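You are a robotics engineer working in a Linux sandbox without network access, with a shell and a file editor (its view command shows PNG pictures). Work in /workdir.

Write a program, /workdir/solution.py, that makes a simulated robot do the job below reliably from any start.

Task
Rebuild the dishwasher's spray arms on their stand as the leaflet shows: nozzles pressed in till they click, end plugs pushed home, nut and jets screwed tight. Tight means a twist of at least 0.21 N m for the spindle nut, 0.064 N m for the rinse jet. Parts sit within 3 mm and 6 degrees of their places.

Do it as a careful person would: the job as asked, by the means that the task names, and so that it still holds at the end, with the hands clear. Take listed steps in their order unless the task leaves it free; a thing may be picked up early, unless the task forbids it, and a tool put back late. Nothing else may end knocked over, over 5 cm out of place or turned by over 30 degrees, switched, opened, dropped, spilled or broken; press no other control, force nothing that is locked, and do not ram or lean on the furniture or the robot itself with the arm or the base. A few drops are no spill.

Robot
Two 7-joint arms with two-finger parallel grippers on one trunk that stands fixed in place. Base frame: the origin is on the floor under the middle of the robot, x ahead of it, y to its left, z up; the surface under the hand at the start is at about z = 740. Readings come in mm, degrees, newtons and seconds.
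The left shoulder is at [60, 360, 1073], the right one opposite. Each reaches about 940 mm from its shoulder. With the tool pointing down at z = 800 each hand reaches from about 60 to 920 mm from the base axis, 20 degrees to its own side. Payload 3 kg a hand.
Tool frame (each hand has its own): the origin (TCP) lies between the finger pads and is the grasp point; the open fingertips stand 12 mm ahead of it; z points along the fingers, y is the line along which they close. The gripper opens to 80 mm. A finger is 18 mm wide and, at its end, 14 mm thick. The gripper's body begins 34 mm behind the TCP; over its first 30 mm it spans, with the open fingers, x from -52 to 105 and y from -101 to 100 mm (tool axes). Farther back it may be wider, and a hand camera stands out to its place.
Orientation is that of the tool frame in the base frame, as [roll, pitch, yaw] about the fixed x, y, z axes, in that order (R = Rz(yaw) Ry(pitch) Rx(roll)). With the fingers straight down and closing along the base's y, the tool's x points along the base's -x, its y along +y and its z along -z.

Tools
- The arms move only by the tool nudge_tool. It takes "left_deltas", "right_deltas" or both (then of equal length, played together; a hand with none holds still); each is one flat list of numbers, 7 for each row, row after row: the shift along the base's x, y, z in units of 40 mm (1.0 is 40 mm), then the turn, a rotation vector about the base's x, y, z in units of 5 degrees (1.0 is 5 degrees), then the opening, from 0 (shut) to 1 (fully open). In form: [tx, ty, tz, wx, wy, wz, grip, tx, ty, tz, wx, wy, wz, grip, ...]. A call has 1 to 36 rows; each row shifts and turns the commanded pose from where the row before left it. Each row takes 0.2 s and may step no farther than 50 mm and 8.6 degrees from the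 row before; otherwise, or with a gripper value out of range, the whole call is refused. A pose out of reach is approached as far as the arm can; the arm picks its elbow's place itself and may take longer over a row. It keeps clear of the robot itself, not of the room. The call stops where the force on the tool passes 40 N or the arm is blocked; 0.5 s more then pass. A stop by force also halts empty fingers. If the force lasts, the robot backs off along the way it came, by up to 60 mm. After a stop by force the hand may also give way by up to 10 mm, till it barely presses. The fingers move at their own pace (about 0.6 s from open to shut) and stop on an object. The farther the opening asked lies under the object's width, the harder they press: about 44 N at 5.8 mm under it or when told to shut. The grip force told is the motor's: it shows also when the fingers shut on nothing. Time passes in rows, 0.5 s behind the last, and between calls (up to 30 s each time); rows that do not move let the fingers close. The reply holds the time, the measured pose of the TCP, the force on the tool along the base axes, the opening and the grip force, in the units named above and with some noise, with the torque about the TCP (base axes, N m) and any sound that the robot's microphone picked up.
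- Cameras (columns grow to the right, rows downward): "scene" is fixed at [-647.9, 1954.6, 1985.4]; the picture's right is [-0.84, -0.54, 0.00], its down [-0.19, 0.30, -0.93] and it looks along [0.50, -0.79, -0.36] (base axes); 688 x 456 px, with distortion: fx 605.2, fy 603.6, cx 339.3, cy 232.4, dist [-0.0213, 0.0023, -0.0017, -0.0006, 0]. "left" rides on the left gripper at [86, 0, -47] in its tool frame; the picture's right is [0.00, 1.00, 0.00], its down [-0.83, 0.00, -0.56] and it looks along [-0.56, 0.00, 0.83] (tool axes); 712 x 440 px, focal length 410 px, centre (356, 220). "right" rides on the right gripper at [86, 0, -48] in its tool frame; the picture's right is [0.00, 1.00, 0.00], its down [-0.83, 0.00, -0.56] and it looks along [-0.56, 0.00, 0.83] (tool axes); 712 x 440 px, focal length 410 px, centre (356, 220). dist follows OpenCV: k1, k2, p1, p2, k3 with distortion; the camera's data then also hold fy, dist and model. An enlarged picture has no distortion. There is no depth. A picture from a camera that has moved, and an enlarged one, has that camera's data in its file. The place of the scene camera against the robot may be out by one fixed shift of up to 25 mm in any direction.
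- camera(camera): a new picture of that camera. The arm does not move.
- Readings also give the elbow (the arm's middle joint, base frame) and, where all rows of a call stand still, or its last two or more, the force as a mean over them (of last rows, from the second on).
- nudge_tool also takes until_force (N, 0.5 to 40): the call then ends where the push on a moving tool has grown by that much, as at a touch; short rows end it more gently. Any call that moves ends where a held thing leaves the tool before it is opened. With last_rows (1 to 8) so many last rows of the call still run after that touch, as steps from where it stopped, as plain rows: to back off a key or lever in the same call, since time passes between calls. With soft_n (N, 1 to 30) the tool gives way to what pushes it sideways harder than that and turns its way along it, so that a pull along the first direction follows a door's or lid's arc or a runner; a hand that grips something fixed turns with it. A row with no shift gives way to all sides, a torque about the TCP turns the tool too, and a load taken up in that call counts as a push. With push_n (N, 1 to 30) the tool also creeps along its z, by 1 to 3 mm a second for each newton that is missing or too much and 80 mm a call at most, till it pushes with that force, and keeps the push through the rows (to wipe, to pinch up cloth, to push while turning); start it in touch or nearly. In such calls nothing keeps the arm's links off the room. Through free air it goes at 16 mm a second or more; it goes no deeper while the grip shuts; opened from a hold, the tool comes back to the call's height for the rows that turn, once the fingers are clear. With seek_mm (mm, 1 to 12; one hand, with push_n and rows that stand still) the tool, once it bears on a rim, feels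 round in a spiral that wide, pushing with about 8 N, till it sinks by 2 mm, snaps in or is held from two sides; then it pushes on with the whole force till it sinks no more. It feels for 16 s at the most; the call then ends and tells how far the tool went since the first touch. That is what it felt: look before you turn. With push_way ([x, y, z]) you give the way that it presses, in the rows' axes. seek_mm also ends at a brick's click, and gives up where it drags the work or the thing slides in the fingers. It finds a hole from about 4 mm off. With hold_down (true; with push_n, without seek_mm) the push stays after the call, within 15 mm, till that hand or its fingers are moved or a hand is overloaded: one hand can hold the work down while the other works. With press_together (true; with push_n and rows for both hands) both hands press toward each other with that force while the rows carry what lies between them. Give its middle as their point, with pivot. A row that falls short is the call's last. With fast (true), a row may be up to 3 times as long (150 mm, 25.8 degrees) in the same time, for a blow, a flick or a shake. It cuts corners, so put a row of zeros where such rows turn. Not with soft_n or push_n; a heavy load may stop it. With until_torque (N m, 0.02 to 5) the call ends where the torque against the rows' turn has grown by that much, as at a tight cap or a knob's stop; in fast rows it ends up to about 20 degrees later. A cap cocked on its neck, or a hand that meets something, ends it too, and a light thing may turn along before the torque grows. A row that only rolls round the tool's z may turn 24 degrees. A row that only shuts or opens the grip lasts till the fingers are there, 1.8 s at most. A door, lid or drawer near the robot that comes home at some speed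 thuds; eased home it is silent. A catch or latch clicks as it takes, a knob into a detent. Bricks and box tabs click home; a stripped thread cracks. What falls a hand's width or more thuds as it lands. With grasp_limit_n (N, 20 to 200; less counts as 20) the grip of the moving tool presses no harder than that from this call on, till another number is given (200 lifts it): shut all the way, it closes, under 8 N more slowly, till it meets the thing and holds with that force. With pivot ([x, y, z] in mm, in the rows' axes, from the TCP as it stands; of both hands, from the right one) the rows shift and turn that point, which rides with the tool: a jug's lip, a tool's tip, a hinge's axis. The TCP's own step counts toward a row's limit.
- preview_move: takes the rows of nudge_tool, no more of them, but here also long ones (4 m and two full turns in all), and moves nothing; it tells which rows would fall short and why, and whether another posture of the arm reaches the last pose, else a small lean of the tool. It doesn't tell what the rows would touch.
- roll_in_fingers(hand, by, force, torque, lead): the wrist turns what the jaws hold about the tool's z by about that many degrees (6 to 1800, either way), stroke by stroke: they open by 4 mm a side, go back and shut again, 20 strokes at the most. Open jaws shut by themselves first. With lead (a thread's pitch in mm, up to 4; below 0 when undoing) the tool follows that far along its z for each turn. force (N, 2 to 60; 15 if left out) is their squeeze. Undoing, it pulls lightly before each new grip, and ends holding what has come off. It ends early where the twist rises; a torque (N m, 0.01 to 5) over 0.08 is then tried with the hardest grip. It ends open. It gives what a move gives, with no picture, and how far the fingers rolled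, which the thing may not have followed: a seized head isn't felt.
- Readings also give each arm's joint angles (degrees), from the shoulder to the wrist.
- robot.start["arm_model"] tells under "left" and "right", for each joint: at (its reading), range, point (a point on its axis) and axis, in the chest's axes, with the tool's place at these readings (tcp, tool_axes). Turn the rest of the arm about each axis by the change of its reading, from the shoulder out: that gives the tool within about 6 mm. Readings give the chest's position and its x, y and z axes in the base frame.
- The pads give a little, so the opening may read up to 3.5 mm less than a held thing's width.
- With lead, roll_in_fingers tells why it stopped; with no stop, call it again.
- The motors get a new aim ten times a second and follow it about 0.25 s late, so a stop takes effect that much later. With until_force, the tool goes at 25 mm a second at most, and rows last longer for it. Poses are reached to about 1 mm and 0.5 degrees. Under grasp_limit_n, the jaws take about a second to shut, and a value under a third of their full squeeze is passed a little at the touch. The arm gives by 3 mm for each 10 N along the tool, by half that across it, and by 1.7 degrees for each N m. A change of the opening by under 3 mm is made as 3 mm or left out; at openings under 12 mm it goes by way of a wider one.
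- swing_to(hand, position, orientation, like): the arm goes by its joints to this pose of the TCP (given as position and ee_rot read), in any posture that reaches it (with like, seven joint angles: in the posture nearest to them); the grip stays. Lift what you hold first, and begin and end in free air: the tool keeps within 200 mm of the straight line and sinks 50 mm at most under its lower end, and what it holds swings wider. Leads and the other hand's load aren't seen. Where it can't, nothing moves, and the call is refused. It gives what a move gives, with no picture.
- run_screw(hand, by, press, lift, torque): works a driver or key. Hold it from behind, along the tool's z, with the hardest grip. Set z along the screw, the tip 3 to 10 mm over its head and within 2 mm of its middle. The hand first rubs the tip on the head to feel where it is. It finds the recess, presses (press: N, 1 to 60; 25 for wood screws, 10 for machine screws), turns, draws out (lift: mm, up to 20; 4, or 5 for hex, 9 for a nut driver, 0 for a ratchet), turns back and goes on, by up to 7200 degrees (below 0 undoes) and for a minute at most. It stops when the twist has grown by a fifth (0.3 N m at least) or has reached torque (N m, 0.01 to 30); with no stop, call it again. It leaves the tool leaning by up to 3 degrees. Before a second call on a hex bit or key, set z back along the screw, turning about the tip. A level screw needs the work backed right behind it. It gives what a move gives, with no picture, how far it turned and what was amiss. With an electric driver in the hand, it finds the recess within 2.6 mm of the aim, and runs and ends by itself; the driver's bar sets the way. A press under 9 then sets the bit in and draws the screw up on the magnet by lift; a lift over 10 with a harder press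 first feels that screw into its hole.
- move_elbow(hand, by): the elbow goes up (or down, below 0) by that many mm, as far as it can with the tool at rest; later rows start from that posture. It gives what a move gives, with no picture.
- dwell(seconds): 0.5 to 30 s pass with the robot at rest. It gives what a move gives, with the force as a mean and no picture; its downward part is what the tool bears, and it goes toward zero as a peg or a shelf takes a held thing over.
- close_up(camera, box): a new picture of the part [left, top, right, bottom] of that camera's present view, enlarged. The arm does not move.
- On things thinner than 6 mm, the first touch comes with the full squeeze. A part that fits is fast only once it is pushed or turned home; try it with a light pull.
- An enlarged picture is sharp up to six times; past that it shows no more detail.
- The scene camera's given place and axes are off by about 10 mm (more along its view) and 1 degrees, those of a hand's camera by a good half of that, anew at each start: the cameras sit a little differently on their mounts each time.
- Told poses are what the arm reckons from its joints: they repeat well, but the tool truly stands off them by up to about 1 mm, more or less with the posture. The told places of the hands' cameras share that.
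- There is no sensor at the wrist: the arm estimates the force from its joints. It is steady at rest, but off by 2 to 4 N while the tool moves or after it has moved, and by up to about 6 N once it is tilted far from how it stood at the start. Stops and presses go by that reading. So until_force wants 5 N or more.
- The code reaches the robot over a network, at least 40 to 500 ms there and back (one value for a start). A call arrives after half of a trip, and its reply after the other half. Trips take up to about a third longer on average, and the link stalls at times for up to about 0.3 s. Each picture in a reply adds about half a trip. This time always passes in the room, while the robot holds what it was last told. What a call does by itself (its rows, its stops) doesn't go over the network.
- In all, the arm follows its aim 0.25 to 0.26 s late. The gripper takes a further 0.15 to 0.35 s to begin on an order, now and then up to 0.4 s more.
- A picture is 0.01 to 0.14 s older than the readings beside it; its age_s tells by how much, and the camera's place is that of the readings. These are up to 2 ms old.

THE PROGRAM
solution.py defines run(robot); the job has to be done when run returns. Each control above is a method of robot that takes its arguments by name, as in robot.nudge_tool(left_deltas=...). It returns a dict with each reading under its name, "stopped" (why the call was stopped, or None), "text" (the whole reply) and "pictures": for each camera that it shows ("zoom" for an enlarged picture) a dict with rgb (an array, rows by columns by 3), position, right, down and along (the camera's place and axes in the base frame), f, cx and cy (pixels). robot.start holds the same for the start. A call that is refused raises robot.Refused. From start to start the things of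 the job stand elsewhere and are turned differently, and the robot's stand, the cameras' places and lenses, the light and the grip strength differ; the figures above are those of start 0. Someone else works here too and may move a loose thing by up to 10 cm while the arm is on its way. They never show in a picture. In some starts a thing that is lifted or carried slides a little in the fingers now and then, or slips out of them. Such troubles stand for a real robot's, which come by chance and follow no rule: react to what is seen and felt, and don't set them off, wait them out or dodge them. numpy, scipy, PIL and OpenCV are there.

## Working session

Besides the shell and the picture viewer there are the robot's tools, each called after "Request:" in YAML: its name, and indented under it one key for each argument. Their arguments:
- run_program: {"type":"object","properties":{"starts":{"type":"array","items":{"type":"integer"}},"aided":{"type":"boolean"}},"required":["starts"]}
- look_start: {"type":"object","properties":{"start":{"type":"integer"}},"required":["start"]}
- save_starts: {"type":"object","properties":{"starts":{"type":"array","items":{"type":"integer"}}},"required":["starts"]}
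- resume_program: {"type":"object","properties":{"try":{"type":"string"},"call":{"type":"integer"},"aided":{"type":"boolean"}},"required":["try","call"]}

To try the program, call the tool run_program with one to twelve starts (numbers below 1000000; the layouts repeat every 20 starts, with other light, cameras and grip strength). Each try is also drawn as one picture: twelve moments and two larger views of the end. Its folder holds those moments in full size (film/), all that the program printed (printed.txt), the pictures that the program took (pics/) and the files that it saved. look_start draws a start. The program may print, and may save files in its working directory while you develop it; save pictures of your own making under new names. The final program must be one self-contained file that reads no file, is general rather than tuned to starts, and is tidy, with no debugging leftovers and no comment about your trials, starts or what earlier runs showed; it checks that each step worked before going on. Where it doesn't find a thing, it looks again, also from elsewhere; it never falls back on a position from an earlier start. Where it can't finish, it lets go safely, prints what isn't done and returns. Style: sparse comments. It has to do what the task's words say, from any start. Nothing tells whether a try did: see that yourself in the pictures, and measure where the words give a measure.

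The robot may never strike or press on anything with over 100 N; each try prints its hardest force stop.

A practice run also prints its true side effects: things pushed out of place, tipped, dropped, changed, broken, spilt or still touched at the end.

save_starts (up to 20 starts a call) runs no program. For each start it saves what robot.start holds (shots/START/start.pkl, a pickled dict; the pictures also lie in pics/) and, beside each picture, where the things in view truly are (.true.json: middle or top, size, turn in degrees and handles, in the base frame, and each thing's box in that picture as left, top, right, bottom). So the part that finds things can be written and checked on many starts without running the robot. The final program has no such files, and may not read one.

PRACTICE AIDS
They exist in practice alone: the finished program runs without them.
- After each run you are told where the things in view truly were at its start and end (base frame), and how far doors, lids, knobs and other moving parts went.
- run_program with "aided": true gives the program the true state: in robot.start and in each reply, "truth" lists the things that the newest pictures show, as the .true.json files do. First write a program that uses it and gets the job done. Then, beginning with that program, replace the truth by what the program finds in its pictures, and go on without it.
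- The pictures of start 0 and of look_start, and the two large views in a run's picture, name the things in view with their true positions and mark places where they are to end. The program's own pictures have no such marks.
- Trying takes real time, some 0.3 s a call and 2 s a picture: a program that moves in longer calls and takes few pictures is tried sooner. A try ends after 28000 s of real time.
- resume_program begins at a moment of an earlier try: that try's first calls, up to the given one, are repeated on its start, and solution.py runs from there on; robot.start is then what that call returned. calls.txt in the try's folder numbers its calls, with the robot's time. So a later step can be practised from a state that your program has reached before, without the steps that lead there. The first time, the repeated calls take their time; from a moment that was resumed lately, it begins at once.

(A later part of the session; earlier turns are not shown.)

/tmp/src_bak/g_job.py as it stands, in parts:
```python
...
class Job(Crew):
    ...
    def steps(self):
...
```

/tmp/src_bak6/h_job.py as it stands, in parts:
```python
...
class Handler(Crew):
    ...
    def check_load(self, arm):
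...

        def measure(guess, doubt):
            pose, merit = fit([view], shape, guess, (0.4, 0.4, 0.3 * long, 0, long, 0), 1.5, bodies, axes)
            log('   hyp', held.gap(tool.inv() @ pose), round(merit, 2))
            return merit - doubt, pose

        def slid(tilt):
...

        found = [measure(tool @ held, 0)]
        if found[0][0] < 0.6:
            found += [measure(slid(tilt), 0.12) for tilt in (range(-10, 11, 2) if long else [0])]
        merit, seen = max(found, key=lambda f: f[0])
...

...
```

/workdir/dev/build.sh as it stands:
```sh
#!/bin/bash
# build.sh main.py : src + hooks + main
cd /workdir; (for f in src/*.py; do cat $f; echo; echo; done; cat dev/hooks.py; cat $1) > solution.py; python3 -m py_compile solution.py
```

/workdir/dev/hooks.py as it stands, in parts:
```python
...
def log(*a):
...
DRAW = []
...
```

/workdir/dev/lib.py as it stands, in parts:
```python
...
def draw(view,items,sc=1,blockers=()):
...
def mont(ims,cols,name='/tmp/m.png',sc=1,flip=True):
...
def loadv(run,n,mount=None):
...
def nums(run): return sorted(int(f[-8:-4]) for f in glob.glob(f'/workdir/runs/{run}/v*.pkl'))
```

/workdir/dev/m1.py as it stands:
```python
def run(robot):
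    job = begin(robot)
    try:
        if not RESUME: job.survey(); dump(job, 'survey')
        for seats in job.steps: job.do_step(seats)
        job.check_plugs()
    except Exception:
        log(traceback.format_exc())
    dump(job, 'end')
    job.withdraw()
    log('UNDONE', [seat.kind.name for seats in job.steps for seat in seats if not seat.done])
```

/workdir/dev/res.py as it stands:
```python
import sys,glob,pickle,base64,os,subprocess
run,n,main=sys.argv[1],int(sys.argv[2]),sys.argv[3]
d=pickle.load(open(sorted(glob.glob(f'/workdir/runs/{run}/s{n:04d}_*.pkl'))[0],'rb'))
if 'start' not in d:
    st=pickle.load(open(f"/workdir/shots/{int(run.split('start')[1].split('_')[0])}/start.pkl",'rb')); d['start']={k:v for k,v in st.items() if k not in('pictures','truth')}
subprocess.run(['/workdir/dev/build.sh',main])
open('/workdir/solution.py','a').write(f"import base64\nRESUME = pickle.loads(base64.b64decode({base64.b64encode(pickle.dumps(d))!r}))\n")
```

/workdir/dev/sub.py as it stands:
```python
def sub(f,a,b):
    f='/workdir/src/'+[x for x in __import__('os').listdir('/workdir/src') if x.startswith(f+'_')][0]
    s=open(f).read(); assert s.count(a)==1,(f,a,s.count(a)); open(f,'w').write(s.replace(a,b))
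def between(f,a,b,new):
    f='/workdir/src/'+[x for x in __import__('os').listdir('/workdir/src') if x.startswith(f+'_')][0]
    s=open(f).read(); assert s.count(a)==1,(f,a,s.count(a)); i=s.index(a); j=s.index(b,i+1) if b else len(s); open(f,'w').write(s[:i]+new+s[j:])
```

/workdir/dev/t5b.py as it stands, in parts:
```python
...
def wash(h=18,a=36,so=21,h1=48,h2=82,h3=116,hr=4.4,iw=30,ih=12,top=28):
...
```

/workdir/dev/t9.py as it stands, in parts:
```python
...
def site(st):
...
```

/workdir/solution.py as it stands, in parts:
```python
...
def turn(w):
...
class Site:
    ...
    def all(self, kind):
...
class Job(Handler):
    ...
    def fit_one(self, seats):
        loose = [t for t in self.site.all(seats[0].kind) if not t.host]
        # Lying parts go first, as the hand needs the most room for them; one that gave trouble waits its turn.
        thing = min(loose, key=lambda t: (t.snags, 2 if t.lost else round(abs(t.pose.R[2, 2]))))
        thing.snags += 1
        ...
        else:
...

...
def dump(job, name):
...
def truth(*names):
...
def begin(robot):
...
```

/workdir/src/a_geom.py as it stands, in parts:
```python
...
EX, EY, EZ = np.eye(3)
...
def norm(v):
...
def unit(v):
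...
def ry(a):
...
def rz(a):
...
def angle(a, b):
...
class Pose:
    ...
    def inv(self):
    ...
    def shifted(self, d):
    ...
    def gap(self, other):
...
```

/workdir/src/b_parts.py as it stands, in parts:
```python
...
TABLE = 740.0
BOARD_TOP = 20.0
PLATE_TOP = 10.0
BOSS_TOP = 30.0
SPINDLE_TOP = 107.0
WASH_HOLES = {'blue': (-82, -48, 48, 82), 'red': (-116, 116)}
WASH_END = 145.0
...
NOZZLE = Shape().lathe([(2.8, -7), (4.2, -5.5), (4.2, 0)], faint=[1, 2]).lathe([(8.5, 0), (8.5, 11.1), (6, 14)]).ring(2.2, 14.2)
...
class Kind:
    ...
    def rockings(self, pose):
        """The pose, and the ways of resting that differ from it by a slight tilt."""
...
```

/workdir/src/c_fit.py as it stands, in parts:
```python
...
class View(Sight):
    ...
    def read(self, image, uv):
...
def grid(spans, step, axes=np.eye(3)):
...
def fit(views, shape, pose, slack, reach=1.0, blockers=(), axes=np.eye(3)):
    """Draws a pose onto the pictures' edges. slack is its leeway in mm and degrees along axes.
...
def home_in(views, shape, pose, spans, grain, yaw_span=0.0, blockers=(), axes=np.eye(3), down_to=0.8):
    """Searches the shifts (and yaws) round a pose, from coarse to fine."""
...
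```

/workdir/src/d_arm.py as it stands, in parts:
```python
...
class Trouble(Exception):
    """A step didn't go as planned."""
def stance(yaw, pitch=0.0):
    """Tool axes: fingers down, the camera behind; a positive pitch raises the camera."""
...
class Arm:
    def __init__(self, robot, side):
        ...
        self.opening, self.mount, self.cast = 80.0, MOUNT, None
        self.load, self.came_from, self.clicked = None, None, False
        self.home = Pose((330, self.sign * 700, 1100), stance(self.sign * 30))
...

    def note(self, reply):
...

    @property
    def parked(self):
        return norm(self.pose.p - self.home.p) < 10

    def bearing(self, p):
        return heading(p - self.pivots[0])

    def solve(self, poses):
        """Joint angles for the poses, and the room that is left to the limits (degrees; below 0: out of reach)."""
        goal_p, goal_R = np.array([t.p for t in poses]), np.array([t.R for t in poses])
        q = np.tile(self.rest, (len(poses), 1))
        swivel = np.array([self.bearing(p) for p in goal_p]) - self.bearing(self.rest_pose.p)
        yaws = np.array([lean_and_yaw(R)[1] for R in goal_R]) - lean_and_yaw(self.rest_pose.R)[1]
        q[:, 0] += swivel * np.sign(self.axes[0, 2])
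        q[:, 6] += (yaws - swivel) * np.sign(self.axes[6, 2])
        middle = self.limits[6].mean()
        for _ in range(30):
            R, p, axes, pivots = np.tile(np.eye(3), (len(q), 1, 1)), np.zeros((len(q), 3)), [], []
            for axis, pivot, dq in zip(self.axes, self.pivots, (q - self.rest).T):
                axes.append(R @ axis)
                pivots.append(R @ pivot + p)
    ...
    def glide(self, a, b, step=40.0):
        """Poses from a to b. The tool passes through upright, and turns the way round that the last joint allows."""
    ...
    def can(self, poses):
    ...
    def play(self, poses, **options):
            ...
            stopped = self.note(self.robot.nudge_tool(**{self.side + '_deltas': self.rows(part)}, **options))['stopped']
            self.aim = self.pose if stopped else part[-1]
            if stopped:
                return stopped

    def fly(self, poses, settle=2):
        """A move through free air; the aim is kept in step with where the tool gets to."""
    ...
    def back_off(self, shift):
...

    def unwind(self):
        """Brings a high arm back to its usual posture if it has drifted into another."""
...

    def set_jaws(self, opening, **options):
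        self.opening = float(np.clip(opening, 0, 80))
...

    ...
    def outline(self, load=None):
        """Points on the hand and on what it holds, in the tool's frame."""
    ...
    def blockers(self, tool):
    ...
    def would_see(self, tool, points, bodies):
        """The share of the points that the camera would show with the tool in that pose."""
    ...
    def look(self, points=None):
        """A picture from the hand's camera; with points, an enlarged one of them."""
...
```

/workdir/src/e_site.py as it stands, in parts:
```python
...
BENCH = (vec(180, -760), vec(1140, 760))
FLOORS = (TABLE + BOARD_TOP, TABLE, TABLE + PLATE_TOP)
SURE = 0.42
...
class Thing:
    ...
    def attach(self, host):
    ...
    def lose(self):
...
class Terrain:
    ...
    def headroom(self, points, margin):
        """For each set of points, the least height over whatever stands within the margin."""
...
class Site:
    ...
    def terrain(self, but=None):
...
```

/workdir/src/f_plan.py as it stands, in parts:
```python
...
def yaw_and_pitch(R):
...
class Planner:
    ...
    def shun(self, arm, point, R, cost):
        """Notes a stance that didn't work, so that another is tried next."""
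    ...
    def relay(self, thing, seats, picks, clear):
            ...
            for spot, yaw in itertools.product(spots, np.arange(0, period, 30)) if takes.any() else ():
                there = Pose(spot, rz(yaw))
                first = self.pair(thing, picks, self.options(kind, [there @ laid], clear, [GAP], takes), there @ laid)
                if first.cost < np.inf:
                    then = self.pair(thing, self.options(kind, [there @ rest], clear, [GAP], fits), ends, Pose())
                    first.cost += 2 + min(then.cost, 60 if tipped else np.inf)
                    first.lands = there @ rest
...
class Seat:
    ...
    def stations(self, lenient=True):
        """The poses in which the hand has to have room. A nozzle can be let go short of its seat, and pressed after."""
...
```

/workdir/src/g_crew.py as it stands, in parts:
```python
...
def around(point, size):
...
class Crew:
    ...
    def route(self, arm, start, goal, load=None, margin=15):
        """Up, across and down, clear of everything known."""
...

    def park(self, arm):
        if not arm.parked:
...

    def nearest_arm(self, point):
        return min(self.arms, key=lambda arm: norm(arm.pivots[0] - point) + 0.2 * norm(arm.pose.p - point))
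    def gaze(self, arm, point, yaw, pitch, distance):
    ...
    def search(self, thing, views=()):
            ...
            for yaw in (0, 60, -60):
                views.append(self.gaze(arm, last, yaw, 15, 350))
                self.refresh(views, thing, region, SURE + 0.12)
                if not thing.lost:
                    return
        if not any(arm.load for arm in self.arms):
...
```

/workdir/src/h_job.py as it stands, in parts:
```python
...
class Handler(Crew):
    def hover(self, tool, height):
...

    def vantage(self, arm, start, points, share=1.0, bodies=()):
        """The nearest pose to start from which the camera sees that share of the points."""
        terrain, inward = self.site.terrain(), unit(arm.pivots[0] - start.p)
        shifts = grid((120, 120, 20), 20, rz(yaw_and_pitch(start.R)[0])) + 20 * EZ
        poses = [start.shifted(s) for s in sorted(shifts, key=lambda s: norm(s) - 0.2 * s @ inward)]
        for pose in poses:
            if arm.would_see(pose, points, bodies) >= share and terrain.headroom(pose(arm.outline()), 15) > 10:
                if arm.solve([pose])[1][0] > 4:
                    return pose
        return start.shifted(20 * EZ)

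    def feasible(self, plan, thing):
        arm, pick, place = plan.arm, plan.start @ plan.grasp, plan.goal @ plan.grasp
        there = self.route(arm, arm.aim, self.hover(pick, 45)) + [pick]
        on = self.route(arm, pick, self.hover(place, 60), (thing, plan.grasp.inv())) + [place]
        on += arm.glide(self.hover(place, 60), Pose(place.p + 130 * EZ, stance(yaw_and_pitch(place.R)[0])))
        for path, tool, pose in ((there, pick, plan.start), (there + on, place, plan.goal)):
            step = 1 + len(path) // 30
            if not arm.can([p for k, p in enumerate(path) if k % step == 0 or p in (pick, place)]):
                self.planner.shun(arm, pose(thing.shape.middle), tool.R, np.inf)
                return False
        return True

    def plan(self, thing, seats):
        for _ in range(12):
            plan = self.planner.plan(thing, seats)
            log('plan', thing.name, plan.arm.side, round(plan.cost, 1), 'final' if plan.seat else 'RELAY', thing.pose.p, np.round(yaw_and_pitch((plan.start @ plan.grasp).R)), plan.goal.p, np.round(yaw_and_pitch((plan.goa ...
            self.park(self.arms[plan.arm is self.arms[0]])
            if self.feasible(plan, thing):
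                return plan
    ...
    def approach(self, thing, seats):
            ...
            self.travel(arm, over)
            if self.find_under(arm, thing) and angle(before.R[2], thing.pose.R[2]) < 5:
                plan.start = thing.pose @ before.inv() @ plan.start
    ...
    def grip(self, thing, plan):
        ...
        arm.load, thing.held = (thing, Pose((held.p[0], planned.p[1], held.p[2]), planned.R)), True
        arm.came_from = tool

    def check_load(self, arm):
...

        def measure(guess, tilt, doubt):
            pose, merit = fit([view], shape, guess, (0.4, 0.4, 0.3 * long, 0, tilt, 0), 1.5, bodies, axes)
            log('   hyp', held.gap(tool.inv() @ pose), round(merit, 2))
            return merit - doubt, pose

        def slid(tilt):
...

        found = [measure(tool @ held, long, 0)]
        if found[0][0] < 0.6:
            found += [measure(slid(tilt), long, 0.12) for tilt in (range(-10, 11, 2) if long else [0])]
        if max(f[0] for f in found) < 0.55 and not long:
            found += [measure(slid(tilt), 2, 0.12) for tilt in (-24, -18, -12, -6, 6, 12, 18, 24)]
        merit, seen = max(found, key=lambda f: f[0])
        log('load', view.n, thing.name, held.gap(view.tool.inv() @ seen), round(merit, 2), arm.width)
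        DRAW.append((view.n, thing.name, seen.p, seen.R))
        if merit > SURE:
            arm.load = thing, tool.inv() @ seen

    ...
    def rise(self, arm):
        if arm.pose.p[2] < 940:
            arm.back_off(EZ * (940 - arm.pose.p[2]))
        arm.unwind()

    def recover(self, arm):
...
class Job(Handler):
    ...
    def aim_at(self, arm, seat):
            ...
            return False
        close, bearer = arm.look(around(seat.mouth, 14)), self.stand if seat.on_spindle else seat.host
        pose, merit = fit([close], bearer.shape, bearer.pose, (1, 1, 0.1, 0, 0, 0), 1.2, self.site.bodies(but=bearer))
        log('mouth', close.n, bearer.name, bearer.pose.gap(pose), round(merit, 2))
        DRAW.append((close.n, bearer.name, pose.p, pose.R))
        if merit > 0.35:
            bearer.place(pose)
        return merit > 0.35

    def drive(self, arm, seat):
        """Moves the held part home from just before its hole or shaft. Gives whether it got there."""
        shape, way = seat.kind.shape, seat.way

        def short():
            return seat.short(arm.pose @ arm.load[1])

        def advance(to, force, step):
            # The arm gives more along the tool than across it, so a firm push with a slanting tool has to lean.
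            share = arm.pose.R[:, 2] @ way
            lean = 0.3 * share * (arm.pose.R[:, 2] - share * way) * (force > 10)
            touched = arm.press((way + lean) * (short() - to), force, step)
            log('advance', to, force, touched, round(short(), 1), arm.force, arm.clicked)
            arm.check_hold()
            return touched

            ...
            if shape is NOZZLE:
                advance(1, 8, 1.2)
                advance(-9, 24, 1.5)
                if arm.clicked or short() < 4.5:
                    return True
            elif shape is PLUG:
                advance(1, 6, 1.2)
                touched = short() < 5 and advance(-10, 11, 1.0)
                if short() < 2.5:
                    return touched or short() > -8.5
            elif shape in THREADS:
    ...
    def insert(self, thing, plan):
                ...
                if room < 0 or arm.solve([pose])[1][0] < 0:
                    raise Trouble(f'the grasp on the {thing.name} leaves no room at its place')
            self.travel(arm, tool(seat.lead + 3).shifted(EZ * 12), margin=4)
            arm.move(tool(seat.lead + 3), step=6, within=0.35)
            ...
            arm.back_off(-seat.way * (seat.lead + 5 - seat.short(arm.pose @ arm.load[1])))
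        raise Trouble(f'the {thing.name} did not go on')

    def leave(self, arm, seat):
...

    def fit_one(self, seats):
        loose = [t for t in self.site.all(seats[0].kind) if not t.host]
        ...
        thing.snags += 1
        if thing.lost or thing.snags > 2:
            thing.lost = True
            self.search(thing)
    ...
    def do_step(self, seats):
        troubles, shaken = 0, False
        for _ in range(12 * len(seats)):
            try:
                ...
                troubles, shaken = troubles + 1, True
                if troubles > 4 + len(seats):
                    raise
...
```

```bash
cd /workdir; python3 - <<'E'
exec(open('/workdir/dev/sub.py').read())
# load check: discrete other ways of resting
sub('h','''        if max(f[0] for f in found) < 0.55 and not long:
            found += [measure(slid(tilt), 2, 0.12) for tilt in (-24, -18, -12, -6, 6, 12, 18, 24)]
        merit, seen = max(found, key=lambda f: f[0])
''','''            found += [measure(home_in([view], shape, tool @ other, (3, 0, 0), 0.8, 0, bodies, axes), 0.08) for other in arm.other_holds]
        _, merit, seen = max(found, key=lambda f: f[0])
''')
sub('h','''        def measure(guess, tilt, doubt):
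            pose, merit = fit([view], shape, guess, (0.4, 0.4, 0.3 * long, 0, tilt, 0), 1.5, bodies, axes)
            log('   hyp', held.gap(tool.inv() @ pose), round(merit, 2))
            return merit - doubt, pose
''','''        def measure(guess, doubt):
            pose, merit = fit([view], shape, guess, (0.4, 0.4, 0.3 * long, 0, long, 0), 1.5, bodies, axes)
            log('   hyp', held.gap(tool.inv() @ pose), round(merit, 2))
            return merit - doubt, merit, pose
''')
sub('h',"found = [measure(tool @ held, long, 0)]","found = [measure(tool @ held, 0)]")
sub('h',"measure(slid(tilt), long, 0.12)","measure(slid(tilt), 0.12)")
sub('h',"        if merit > SURE:\n            arm.load = thing, tool.inv() @ seen","        if merit > SURE + 0.1 * (seen is not found[0][2]):\n            arm.load = thing, tool.inv() @ seen")
sub('h',"        arm.came_from = tool\n","        arm.came_from, arm.other_holds = tool, [arm.load[1] @ plan.start.inv() @ pose for pose in thing.kind.rockings(plan.start)[1:]]\n")
sub('d',"self.load, self.came_from, self.clicked = None, None, False","self.load, self.came_from, self.other_holds, self.clicked = None, None, [], False")
# a move that falls short ends there
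sub('d','''            self.aim = self.pose if stopped else part[-1]
''','''            if not stopped and k + 36 < len(poses) and norm(part[-1].gap(self.pose)) > 10:
                stopped = 'out of reach'
            self.aim = self.pose if stopped else part[-1]
''')
between('d','    def unwind(self):','    def set_jaws','''    @property
    def contorted(self):
        return np.abs(self.joints - self.solve([self.pose])[0][0])[:6].max() > 65 or self.joints[5] < 2

    def unwind(self):
        """Swings a high arm into its usual posture. Straight moves from its rest may end with the elbow on the wrong side."""
        goal = Pose((620, self.sign * 280, 1060), stance(0))
        usual = self.solve([goal])[0][0]
        try:
            self.note(self.robot.swing_to(hand=self.side, position=goal.p.tolist(), orientation=[180, 0, 180], like=usual.tolist()))
        except self.robot.Refused:
            log('REFUSED swing')
            self.lift_elbow()
        self.aim = self.pose

    def lift_elbow(self):
        self.note(self.robot.move_elbow(hand=self.side, by=300))
        self.aim = self.pose

''')
between('g','    def park(self, arm):','    def nearest_arm','''    def raise_to(self, arm, height):
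        if arm.aim.p[2] < height:
            arm.fly(self.route(arm, arm.aim, Pose((*arm.aim.p[:2], height), arm.aim.R)), settle=0)

    def park(self, arm):
        if not arm.parked:
            self.raise_to(arm, 940)
            arm.fly(self.route(arm, arm.aim, arm.home), settle=0)
            if arm.joints[1] < -35:
                arm.lift_elbow()

    def call_out(self, arm):
        """Gives one arm the room over the bench."""
        self.park(self.arms[arm is self.arms[0]])
        if arm.parked:
            arm.unwind()

    def travel(self, arm, goal, margin=15):
        self.call_out(arm)
        arm.fly(self.route(arm, arm.aim, goal, arm.load, margin))

''')
sub('g','''                views.append(self.gaze(arm, last, yaw, 15, 350))
                self.refresh(views, thing, region, SURE + 0.12)
''','''                views.append(self.gaze(arm, last, yaw, 15, 350))
                if len(views) > 1 or thing.shape.radius > 50:
                    self.refresh(views, thing, region, SURE + 0.12)
''')
sub('h','''            self.park(self.arms[plan.arm is self.arms[0]])
            if self.feasible''','''            self.call_out(plan.arm)
            if plan.arm.contorted:
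                log('CONTORTED', plan.arm.joints)
                self.rise(plan.arm)
            if self.feasible''')
sub('h','''        if arm.pose.p[2] < 940:
            arm.back_off(EZ * (940 - arm.pose.p[2]))
        arm.unwind()
''','''        if arm.pose.p[2] < 980:
            arm.back_off(EZ * (980 - arm.pose.p[2]))
        if arm.contorted and arm.pose.p[2] > 950:
            arm.unwind()
''')
between('h','    def vantage(self','    def plan(self','''    def vantage(self, arm, start, points, share=1.0, bodies=()):
        """The nearest pose to start from which the camera sees that share of the points; if need be with the camera raised."""
        terrain, inward, (yaw, pitch) = self.site.terrain(), unit(arm.pivots[0] - start.p), yaw_and_pitch(start.R)
        shifts = sorted(grid((120, 120, 20), 20, rz(yaw)) + 20 * EZ, key=lambda s: norm(s) - 0.2 * s @ inward)
        for more, shift in itertools.product((0, 15, 30) if pitch < 0 else (0,), shifts):
            pose = Pose(start.p + shift, start.R @ ry(more))
            if arm.would_see(pose, points, bodies) >= share and terrain.headroom(pose(arm.outline()), 15) > 10:
                if arm.solve([pose])[1][0] > 4:
                    return pose
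        return start.shifted(20 * EZ)

    def feasible(self, plan, thing):
        arm, pick, place = plan.arm, plan.start @ plan.grasp, plan.goal @ plan.grasp
        there = self.route(arm, arm.aim, self.hover(pick, 45)) + [pick]
        on = self.route(arm, pick, self.hover(place, 60), (thing, plan.grasp.inv())) + [place]
        back = (arm.pivots[0] - place.p) * (1, 1, 0)
        clear = place.p + 130 * EZ + unit(back) * np.clip(norm(back) - 600, 0, 200)
        on += arm.glide(self.hover(place, 60), Pose(clear, stance(yaw_and_pitch(place.R)[0])))
        places = [place.shifted(s.p - plan.goal.p) for s in plan.seat.stations()] if plan.seat else [place]
        for path, tools, pose in ((there, [pick], plan.start), (there + on, places, plan.goal)):
            step = 1 + len(path) // 30
            if arm.solve(tools)[1].min() < 1.5 or not arm.can([p for k, p in enumerate(path) if k % step == 0 or p in (pick, place)]):
                self.planner.shun(arm, pose(thing.shape.middle), tools[0].R, 10.0)
                return False
        return True

''')
sub('h',"            if self.find_under(arm, thing) and angle(before.R[2], thing.pose.R[2]) < 5:","            if self.find_under(arm, thing) and angle(before.R[2], thing.pose.R[2]) < 5 and norm(before.gap(thing.pose)) < 20:")
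# relay as the last resort
sub('f',"first.cost += 2 + min(then.cost, 60 if tipped else np.inf)","first.cost += 2 + min(then.cost, 60 if tipped else detour)")
sub('f',"                there = Pose(spot, rz(yaw))\n","                # The last resort is to get the thing to a roomier place, and to plan anew from there.\n                there, detour = Pose(spot, rz(yaw)), 70 + 0.05 * abs(spot[0] - 520) if norm(spot - thing.middle) > 60 else np.inf\n")
sub('e',"FLOORS = (TABLE + BOARD_TOP, TABLE, TABLE + PLATE_TOP)","FLOORS = (TABLE + BOARD_TOP, TABLE, TABLE + PLATE_TOP, TABLE + WASH_TOP)")
sub('b',"SPINDLE_TOP = 107.0\n","WASH_TOP = 52.0\nSPINDLE_TOP = 107.0\n")
between('h',"        close, bearer = arm.look(around(seat.mouth, 14))","    def drive(self",'''        close, bearer = arm.look(around(seat.mouth, 14)), self.stand if seat.on_spindle else seat.host
        # In a flat view a slight error in height is a large one along the bench, so the height is measured too.
        bodies, mouth = self.site.bodies(but=bearer), bearer.pose.inv()(seat.mouth)
        pose = fit([wide], bearer.shape, bearer.pose, (3, 3, 1.5, 0.3, 0.3, 1), 2, bodies)[0]
        pose = fit([wide, close], bearer.shape, pose, (2, 2, 1, 0.2, 0.2, 1), 1.2, bodies)[0]
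        pose, merit = fit([close], bearer.shape, pose, (1, 1, 0, 0, 0, 0), 0.8, bodies)
        log('mouth', close.n, bearer.name, pose(mouth) - seat.mouth, round(merit, 2))
        DRAW.append((close.n, bearer.name, pose.p, pose.R))
        if merit > 0.35:
            bearer.place(bearer.pose.shifted((pose(mouth) - seat.mouth) * (1, 1, 0)))
        return merit > 0.35

    def entered(self, arm, seat):
        """Whether a held nozzle is seen to stand in its hole."""
        view, bodies = arm.look(around(seat.pose.p + 8 * EZ, 16)), self.site.bodies()
        view.blockers.pop()
        pose = home_in([view], NOZZLE, seat.pose.shifted(3 * EZ), (1, 1, 3), 0.5, 0, bodies)
        pose, merit = fit([view], NOZZLE, pose, (0.5, 0.5, 0.5, 1.5, 1.5, 0), 1.5, bodies)
        log('entered', view.n, seat.pose.gap(pose), round(merit, 2))
        DRAW.append((view.n, 'blue nozzle', pose.p, pose.R))
        return merit > SURE and seat.short(pose) < 5.5

''')
sub('h','''                advance(1, 8, 1.2)
                advance(-9, 24, 1.5)
                if arm.clicked or short() < 4.5:
                    return True
''','''                advance(1, 8, 1.2)
                if short() < 8.5:
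                    advance(-9, 24, 1.5)
                if arm.clicked or short() < 4.5 and self.entered(arm, seat):
                    return True
                if short() < 4.5:
                    arm.back_off(EZ * 15)
                    raise Trouble(f'the {seat.kind.name} missed its hole')
''')
sub('h','''                    raise Trouble(f'the grasp on the {thing.name} leaves no room at its place')
''','''                    self.planner.shun(arm, plan.goal(thing.shape.middle), pose.R, 10.0)
                    raise Trouble(f'the grasp on the {thing.name} leaves no room at its place')
''')
sub('h','''        raise Trouble(f'the {thing.name} did not go on')
''','''        self.planner.shun(arm, plan.goal(thing.shape.middle), tool(0).R, 3.0)
        raise Trouble(f'the {thing.name} did not go on')
''')
sub('h','''    def fit_one(self, seats):''','''    def reclaim(self, thing, seats):
        """A part that was lost over a seat may have dropped into it. Gives whether it has."""
        seat = min(seats, key=lambda seat: norm(seat.pose.p - thing.pose.p))
        if norm((seat.pose.p - thing.pose.p)[:2]) > 25 + 20 * (thing.shape.radius > 50):
            return False
        arm, seat.part = self.nearest_arm(seat.pose.p), thing
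        thing.attach(seat.host)
        try:
            for yaw in (0, 70):
                thing.place(seat.pose.shifted(-seat.way * min(seat.lead, 12) / 2))
                self.look_at(arm, seat, yaw)
                if self.inspect(arm, seat) is None:
                    raise Trouble('not there')
            return True
        except Trouble:
            seat.part = None
            thing.lose()
            return False

    def fit_one(self, seats):''')
sub('h','''        if thing.lost or thing.snags > 2:
''','''        if thing.lost and thing.pose and self.reclaim(thing, seats):
            return
        if thing.lost or thing.snags > 2:
''')
sub('h',"for _ in range(12 * len(seats)):","for _ in range(12 + 12 * len(seats)):")
sub('h',"if troubles > 4 + len(seats):","if troubles > 8 + 2 * len(seats):")
E
python3 /tmp/d27.py 2>&1 | sed -n 20,24p | cut -c1-200; grep -n "ry(more)" src/h_job.py; python3 - <<'E'
exec(open('/workdir/dev/off.py').read())
print(yaw_and_pitch(stance(30,-50)@ry(15)))
E
```

```text
   1.5 0.5 [167.  15.] [-9.46  0.    4.36] 36 False
   1.5 0.5 [167.  15.] [9.46 0.   4.36] 36 False
[array([715.,  50., 740.]), array([705.  , 235.  , 760.15]), array([605.,  75., 740.]), array([595.  , 240.  , 760.15])]
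76.26344240649317
Counter({((np.float64(1.0), np.float64(-0.0)), np.int64(18)): 60, ((np.float64(1.0), np.float64(-7.0)), np.int64(18)): 56, ((np.float64(1.0), np.float64(7.0)), np.int64(18)): 56, ((np.float64(1.0), np
16:            pose = Pose(start.p + shift, start.R @ ry(more))
(np.float64(29.999999999999996), np.float64(-35.0))
```

```bash
cd /workdir; python3 - <<'E'
exec(open('/workdir/dev/sub.py').read())
sub('h',"if arm.clicked or short() < 4.5 and self.entered(arm, seat):","if arm.clicked or short() < 4.5 and (arm.load[0].host or self.entered(arm, seat)):")
sub('h',"        # Lying parts go first, as the hand needs the most room for them; one that gave trouble waits its turn.","        # A lost part may be in the way, and lying ones need the most room, so these go first; one that gave trouble waits.")
sub('h',"(t.snags, 2 if t.lost else round","(t.snags, -1 if t.lost else round")
E
for r in 026_start11 026_start12 027_start22 027_start30; do echo $r; grep -a "advance -9 24 True .*False" runs/$r/log.txt | cut -c1-80; ls runs/$r/s0* | sed 's/.*\/s0//; s/_.*//' | tr '\n' ' '; echo; done
cat > dev/m4.py <<'E'
def run(robot):
    job = begin(robot)
    for a in job.arms: a.aim = a.pose
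    arm = next(a for a in job.arms if not a.parked)
    job.wash.place(Pose(*WASH))
    seat = min((s for g in job.steps[2:4] for s in g), key=lambda s: norm(s.pose.p - arm.pose.p))
    thing = next(t for t in job.site.all(seat.kind) if not t.host); thing.held = True
    arm.load = thing, arm.pose.inv() @ seat.pose
    log(job.entered(arm, seat)); truth('nozzle'); log(seat.pose.p)
    dump(job, 'end')
E
cat > dev/res4.sh <<'E'
python3 dev/res.py $1 $2 dev/m4.py
python3 - $1 $3 <<'P'
import pickle,sys
d=[d for d in pickle.load(open(f'/workdir/runs/{sys.argv[1]}/draw.pkl','rb')) if d[1]=='wash arm' and d[0]<=int(sys.argv[2])][-1]
open('/workdir/solution.py','a').write(f"WASH = {d[2].tolist()}, {d[3].tolist()}\n")
P
E
```

```text
026_start11
[219 440s] advance -9 24 True 3.7 [1.4 0.2 3.6] False
[411 776s] advance -9 24 True 2.8 [-0.4 -0.1  2. ] False
044 076 109 131 168 190 224 236 267 299 345 385 416 440 461 492 509 537 567 687 720 749 808 
026_start12
[295 538s] advance -9 24 True 2.2 [ 0.5 -0.9  2.3] False
044 074 104 122 154 180 210 232 245 268 300 315 332 362 385 421 454 474 509 530 573 627 654 968 
027_start22
[157 288s] advance -9 24 True 4.3 [ 1.  -0.5 -0.6] False
[277 467s] advance -9 24 True 14.8 [-0.3  1.3  5.6] False
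[281 490s] advance -9 24 True 15.0 [-1.7  1.2  3.9] False
[285 513s] advance -9 24 True 14.2 [-1.6  0.4  5.9] False
[289 536s] advance -9 24 True 3.7 [ 1.4 -0.4  4.3] False
044 077 109 128 192 225 254 331 392 416 445 463 497 590 
027_start30
[423 948s] advance -9 24 True 1.1 [0.4 1.1 1. ] False
044 074 101 125 342 375 397 505 511 
```

```bash
cd /workdir; bash dev/res4.sh 026_start11 190 219; tail -c 300 solution.py
```

```text
pRHQDYzMzMzMzN0lGV1Lg=='))
WASH = [576.811684771562, -26.82002540253182, 773.6656964312539], [[0.8741842548693617, -0.48559418039955093, -0.00042485359339900717], [0.48559412621663967, 0.8741843580901331, -0.00022946552633860328], [0.00048282749002032327, -5.711259296076626e-06, 0.999999883422489]]
```

Request:
resume_program:
  try: "026_start11"
  call: 219

```text
start 11: the program ran to its end; ended at 440 s after 1 calls; force stops 0; side effects: arm nozzle1 is still touched; picture: runs/029_start11/film.png
truly, at the start (base frame, mm): spray arm stand middle [577.0, -27.0, 793.0], turned 29.0 degrees; bearing bush middle [392.0, -244.0, 769.0], turned -92.0 degrees; steel wash arm middle [577.0, 423.0, 774.0], turned -7.0 degrees; square coupling middle [395.0, -312.0, 775.0], turned -92.0 degrees; steel rinse arm middle [503.0, -381.0, 768.0], turned -92.0 degrees; thrust ring middle [457.0, -247.0, 764.0], turned -92.0 degrees; arm end plug middle [623.0, 302.0, 775.0], turned -100.0 degrees; arm end plug middle [691.0, 294.0, 775.0], turned -100.0 degrees; spindle nut middle [545.0, -309.0, 768.0], turned -92.0 degrees; blue wash nozzle middle [460.0, 366.0, 763.0], turned -97.0 degrees; blue wash nozzle middle [543.0, 173.0, 748.0], turned -166.0 degrees; blue wash nozzle middle [391.0, 351.0, 748.0], turned -166.0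 degrees; blue wash nozzle middle [562.0, 294.0, 763.0], turned -97.0 degrees; red wash nozzle middle [452.0, 307.0, 763.0], turned -97.0 degrees; red wash nozzle middle [395.0, 253.0, 748.0], turned -88.0 degrees; rinse jet middle [627.0, -252.0, 765.0], turned -92.0 degrees
truly, at the end (base frame, mm): spray arm stand middle [577.0, -27.0, 793.0], turned 29.0 degrees; steel wash arm middle [578.0, -26.0, 788.0], turned 29.0 degrees; square coupling middle [395.0, -312.0, 775.0], turned -92.0 degrees; steel rinse arm middle [503.0, -381.0, 768.0], turned -92.0 degrees; thrust ring middle [457.0, -247.0, 764.0], turned -92.0 degrees; arm end plug middle [623.0, 302.0, 775.0], turned 172.0 degrees; arm end plug middle [691.0, 294.0, 775.0], turned 172.0 degrees; spindle nut middle [545.0, -309.0, 768.0], turned -92.0 degrees; blue wash nozzle middle [460.0, 366.0, 763.0], turned -97.0 degrees; blue wash nozzle middle [620.0, -3.0, 799.0], turned 69.0 degrees; blue wash nozzle middle [649.0, 13.0, 796.0], turned 107.0 degrees; blue wash nozzle middle [562.0, 294.0, 763.0], turned -97.0 degrees; red wash nozzle middle [452.0, 307.0, 763.0], turned -97.0 degrees; red wash nozzle middle [395.0, 253.0, 748.0], turned -88.0 degrees; rinse jet middle [627.0, -252.0, 765.0], turned -92.0 degrees; rinse jet middle [625.0, -312.0, 765.0], turned -92.0 degrees
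```

```bash
cd /workdir; bash dev/res4.sh 027_start22 128 157
```

```text
(no output)
```

Request:
resume_program:
  try: "027_start22"
  call: 157

```text
start 22: the program ran to its end; ended at 288 s after 1 calls; force stops 0; side effects: arm nozzle0 is still touched; picture: runs/030_start22/film.png
truly, at the start (base frame, mm): spray arm stand middle [674.0, -88.0, 793.0], turned 174.0 degrees; bearing bush middle [506.0, -348.0, 769.0], turned -73.0 degrees; steel wash arm middle [682.0, 374.0, 774.0], turned -5.0 degrees; square coupling middle [530.0, -411.0, 775.0], turned -73.0 degrees; steel rinse arm middle [655.0, -442.0, 768.0], turned -73.0 degrees; thrust ring middle [568.0, -329.0, 764.0], turned -73.0 degrees; arm end plug middle [731.0, 255.0, 775.0], turned -99.0 degrees; arm end plug middle [799.0, 249.0, 775.0], turned -99.0 degrees; spindle nut middle [671.0, -360.0, 768.0], turned -73.0 degrees; blue wash nozzle middle [473.0, 195.0, 748.0], turned -34.0 degrees; blue wash nozzle middle [500.0, 165.0, 748.0], turned 176.0 degrees; blue wash nozzle middle [561.0, 255.0, 763.0], turned 164.0 degrees; blue wash nozzle middle [670.0, 245.0, 763.0], turned -95.0 degrees; red wash nozzle middle [547.0, 122.0, 748.0], turned -167.0 degrees; red wash nozzle middle [676.0, 304.0, 763.0], turned -95.0 degrees; rinse jet middle [730.0, -279.0, 765.0], turned -73.0 degrees
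truly, at the end (base frame, mm): spray arm stand middle [674.0, -88.0, 793.0], turned 174.0 degrees; steel wash arm middle [674.0, -87.0, 788.0], turned -6.0 degrees; square coupling middle [530.0, -411.0, 775.0], turned -73.0 degrees; steel rinse arm middle [655.0, -442.0, 768.0], turned -73.0 degrees; thrust ring middle [568.0, -329.0, 764.0], turned -73.0 degrees; arm end plug middle [731.0, 255.0, 775.0], turned 132.0 degrees; arm end plug middle [799.0, 249.0, 775.0], turned 132.0 degrees; spindle nut middle [671.0, -360.0, 768.0], turned -73.0 degrees; blue wash nozzle middle [723.0, -91.0, 802.0], turned 86.0 degrees; blue wash nozzle middle [500.0, 165.0, 748.0], turned 176.0 degrees; blue wash nozzle middle [561.0, 255.0, 763.0], turned 164.0 degrees; blue wash nozzle middle [670.0, 245.0, 763.0], turned -95.0 degrees; red wash nozzle middle [547.0, 122.0, 748.0], turned -167.0 degrees; red wash nozzle middle [676.0, 304.0, 763.0], turned -95.0 degrees; rinse jet middle [730.0, -279.0, 765.0], turned -73.0 degrees; rinse jet middle [748.0, -337.0, 765.0], turned -73.0 degrees
```

```bash
cd /workdir; bash dev/res4.sh 027_start30 397 423
```

```text
(no output)
```

Request:
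resume_program:
  try: "027_start30"
  call: 423

```text
start 30: the program ran to its end; ended at 948 s after 1 calls; force stops 0; side effects: arm nozzle3 is still touched; picture: runs/031_start30/film.png
truly, at the start (base frame, mm): spray arm stand middle [550.0, 97.0, 793.0], turned 52.0 degrees; bearing bush middle [469.0, -130.0, 769.0], turned -100.0 degrees; steel wash arm middle [592.0, 517.0, 774.0], turned -6.0 degrees; square coupling middle [462.0, -197.0, 775.0], turned -100.0 degrees; steel rinse arm middle [560.0, -280.0, 768.0], turned -100.0 degrees; thrust ring middle [533.0, -141.0, 764.0], turned -100.0 degrees; arm end plug middle [641.0, 398.0, 775.0], turned -100.0 degrees; arm end plug middle [708.0, 391.0, 775.0], turned -100.0 degrees; spindle nut middle [611.0, -215.0, 768.0], turned -100.0 degrees; blue wash nozzle middle [460.0, 317.0, 748.0], turned 128.0 degrees; blue wash nozzle middle [442.0, 273.0, 748.0], turned -167.0 degrees; blue wash nozzle middle [525.0, 394.0, 763.0], turned -96.0 degrees; blue wash nozzle middle [600.0, 319.0, 750.0], turned -177.0 degrees; red wash nozzle middle [499.0, 578.0, 748.0], turned 30.0 degrees; red wash nozzle middle [585.0, 448.0, 763.0], turned -96.0 degrees; rinse jet middle [700.0, -169.0, 765.0], turned -100.0 degrees
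truly, at the end (base frame, mm): spray arm stand middle [550.0, 97.0, 793.0], turned 52.0 degrees; steel wash arm middle [551.0, 96.0, 788.0], turned 52.0 degrees; square coupling middle [462.0, -197.0, 775.0], turned -100.0 degrees; steel rinse arm middle [560.0, -280.0, 768.0], turned -100.0 degrees; thrust ring middle [533.0, -141.0, 764.0], turned -100.0 degrees; arm end plug middle [644.0, 399.0, 775.0], turned 144.0 degrees; arm end plug middle [712.0, 392.0, 775.0], turned 144.0 degrees; spindle nut middle [611.0, -215.0, 768.0], turned -100.0 degrees; blue wash nozzle middle [726.0, 56.0, 749.0], turned 152.0 degrees; blue wash nozzle middle [500.0, 32.0, 796.0], turned -37.0 degrees; blue wash nozzle middle [601.0, 161.0, 795.0], turned -109.0 degrees; blue wash nozzle middle [581.0, 135.0, 802.0], turned 102.0 degrees; red wash nozzle middle [590.0, 449.0, 763.0], turned -96.0 degrees; rinse jet middle [700.0, -169.0, 765.0], turned -100.0 degrees; rinse jet middle [690.0, -228.0, 765.0], turned -100.0 degrees; grey nozzle board middle [589.0, 444.0, 750.0], turned -96.0 degrees
```

```bash
cd /workdir; for r in 029_start11 030_start22 031_start30; do cut -c1-400 runs/$r/log.txt; done; python3 - <<'E'
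exec(open('/workdir/dev/off.py').read())
ims=[]
for r in ('029_start11','030_start22','031_start30'):
    v=loadv(r,nums(r)[0]); d=pickle.load(open(f'runs/{r}/draw.pkl','rb'))[-1]; ims.append(draw(v,[(NOZZLE,Pose(d[2],d[3]))]))
mont(ims,3,sc=.75)
E
```

```text
[191 0s] entered 191 [ 0.97 -0.95  3.07 -0.04 -0.12  0.  ] 0.88
[191 0s] True
[191 0s] TRUTH []
[191 0s] [618.76  -3.52 791.69]
[129 0s] entered 129 [ 1.23 -0.12  5.97  0.28 -0.    0.  ] 0.51
[129 0s] False
[129 0s] TRUTH []
[129 0s] [720.4  -92.16 791.47]
[398 0s] entered 398 [ 0.53  0.84  6.06 -0.42 -0.33  0.  ] 0.52
[398 0s] False
[398 0s] TRUTH []
[398 0s] [579.62 134.41 792.14]
```

View /tmp/m.png

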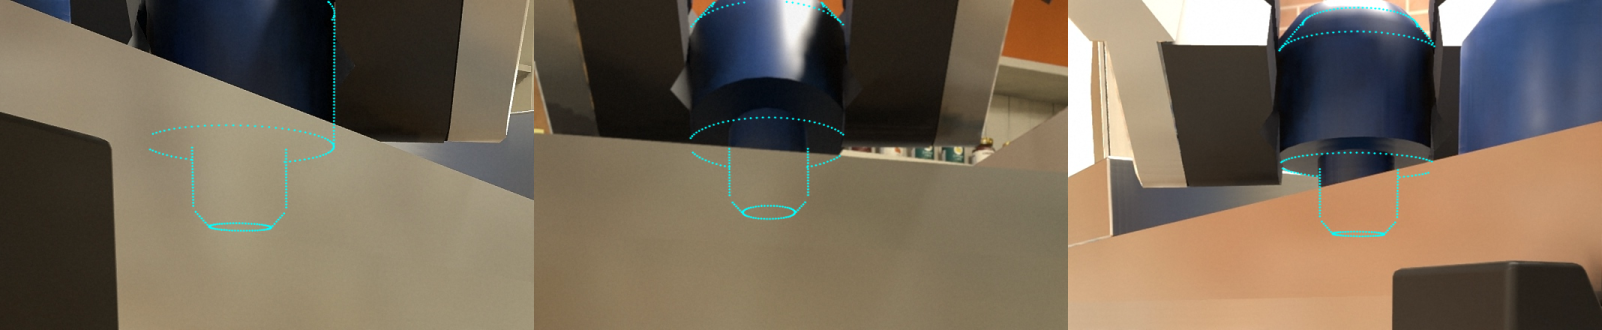

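```bash
cd /workdir; python3 - <<'E'
exec(open('/workdir/dev/sub.py').read())
sub('h',"seat.pose.shifted(3 * EZ), (1, 1, 3), 0.5","seat.pose.shifted(4 * EZ), (1, 1, 3.5), 0.5")
E
dev/build.sh dev/m1.py
```

```text
(no output)
```

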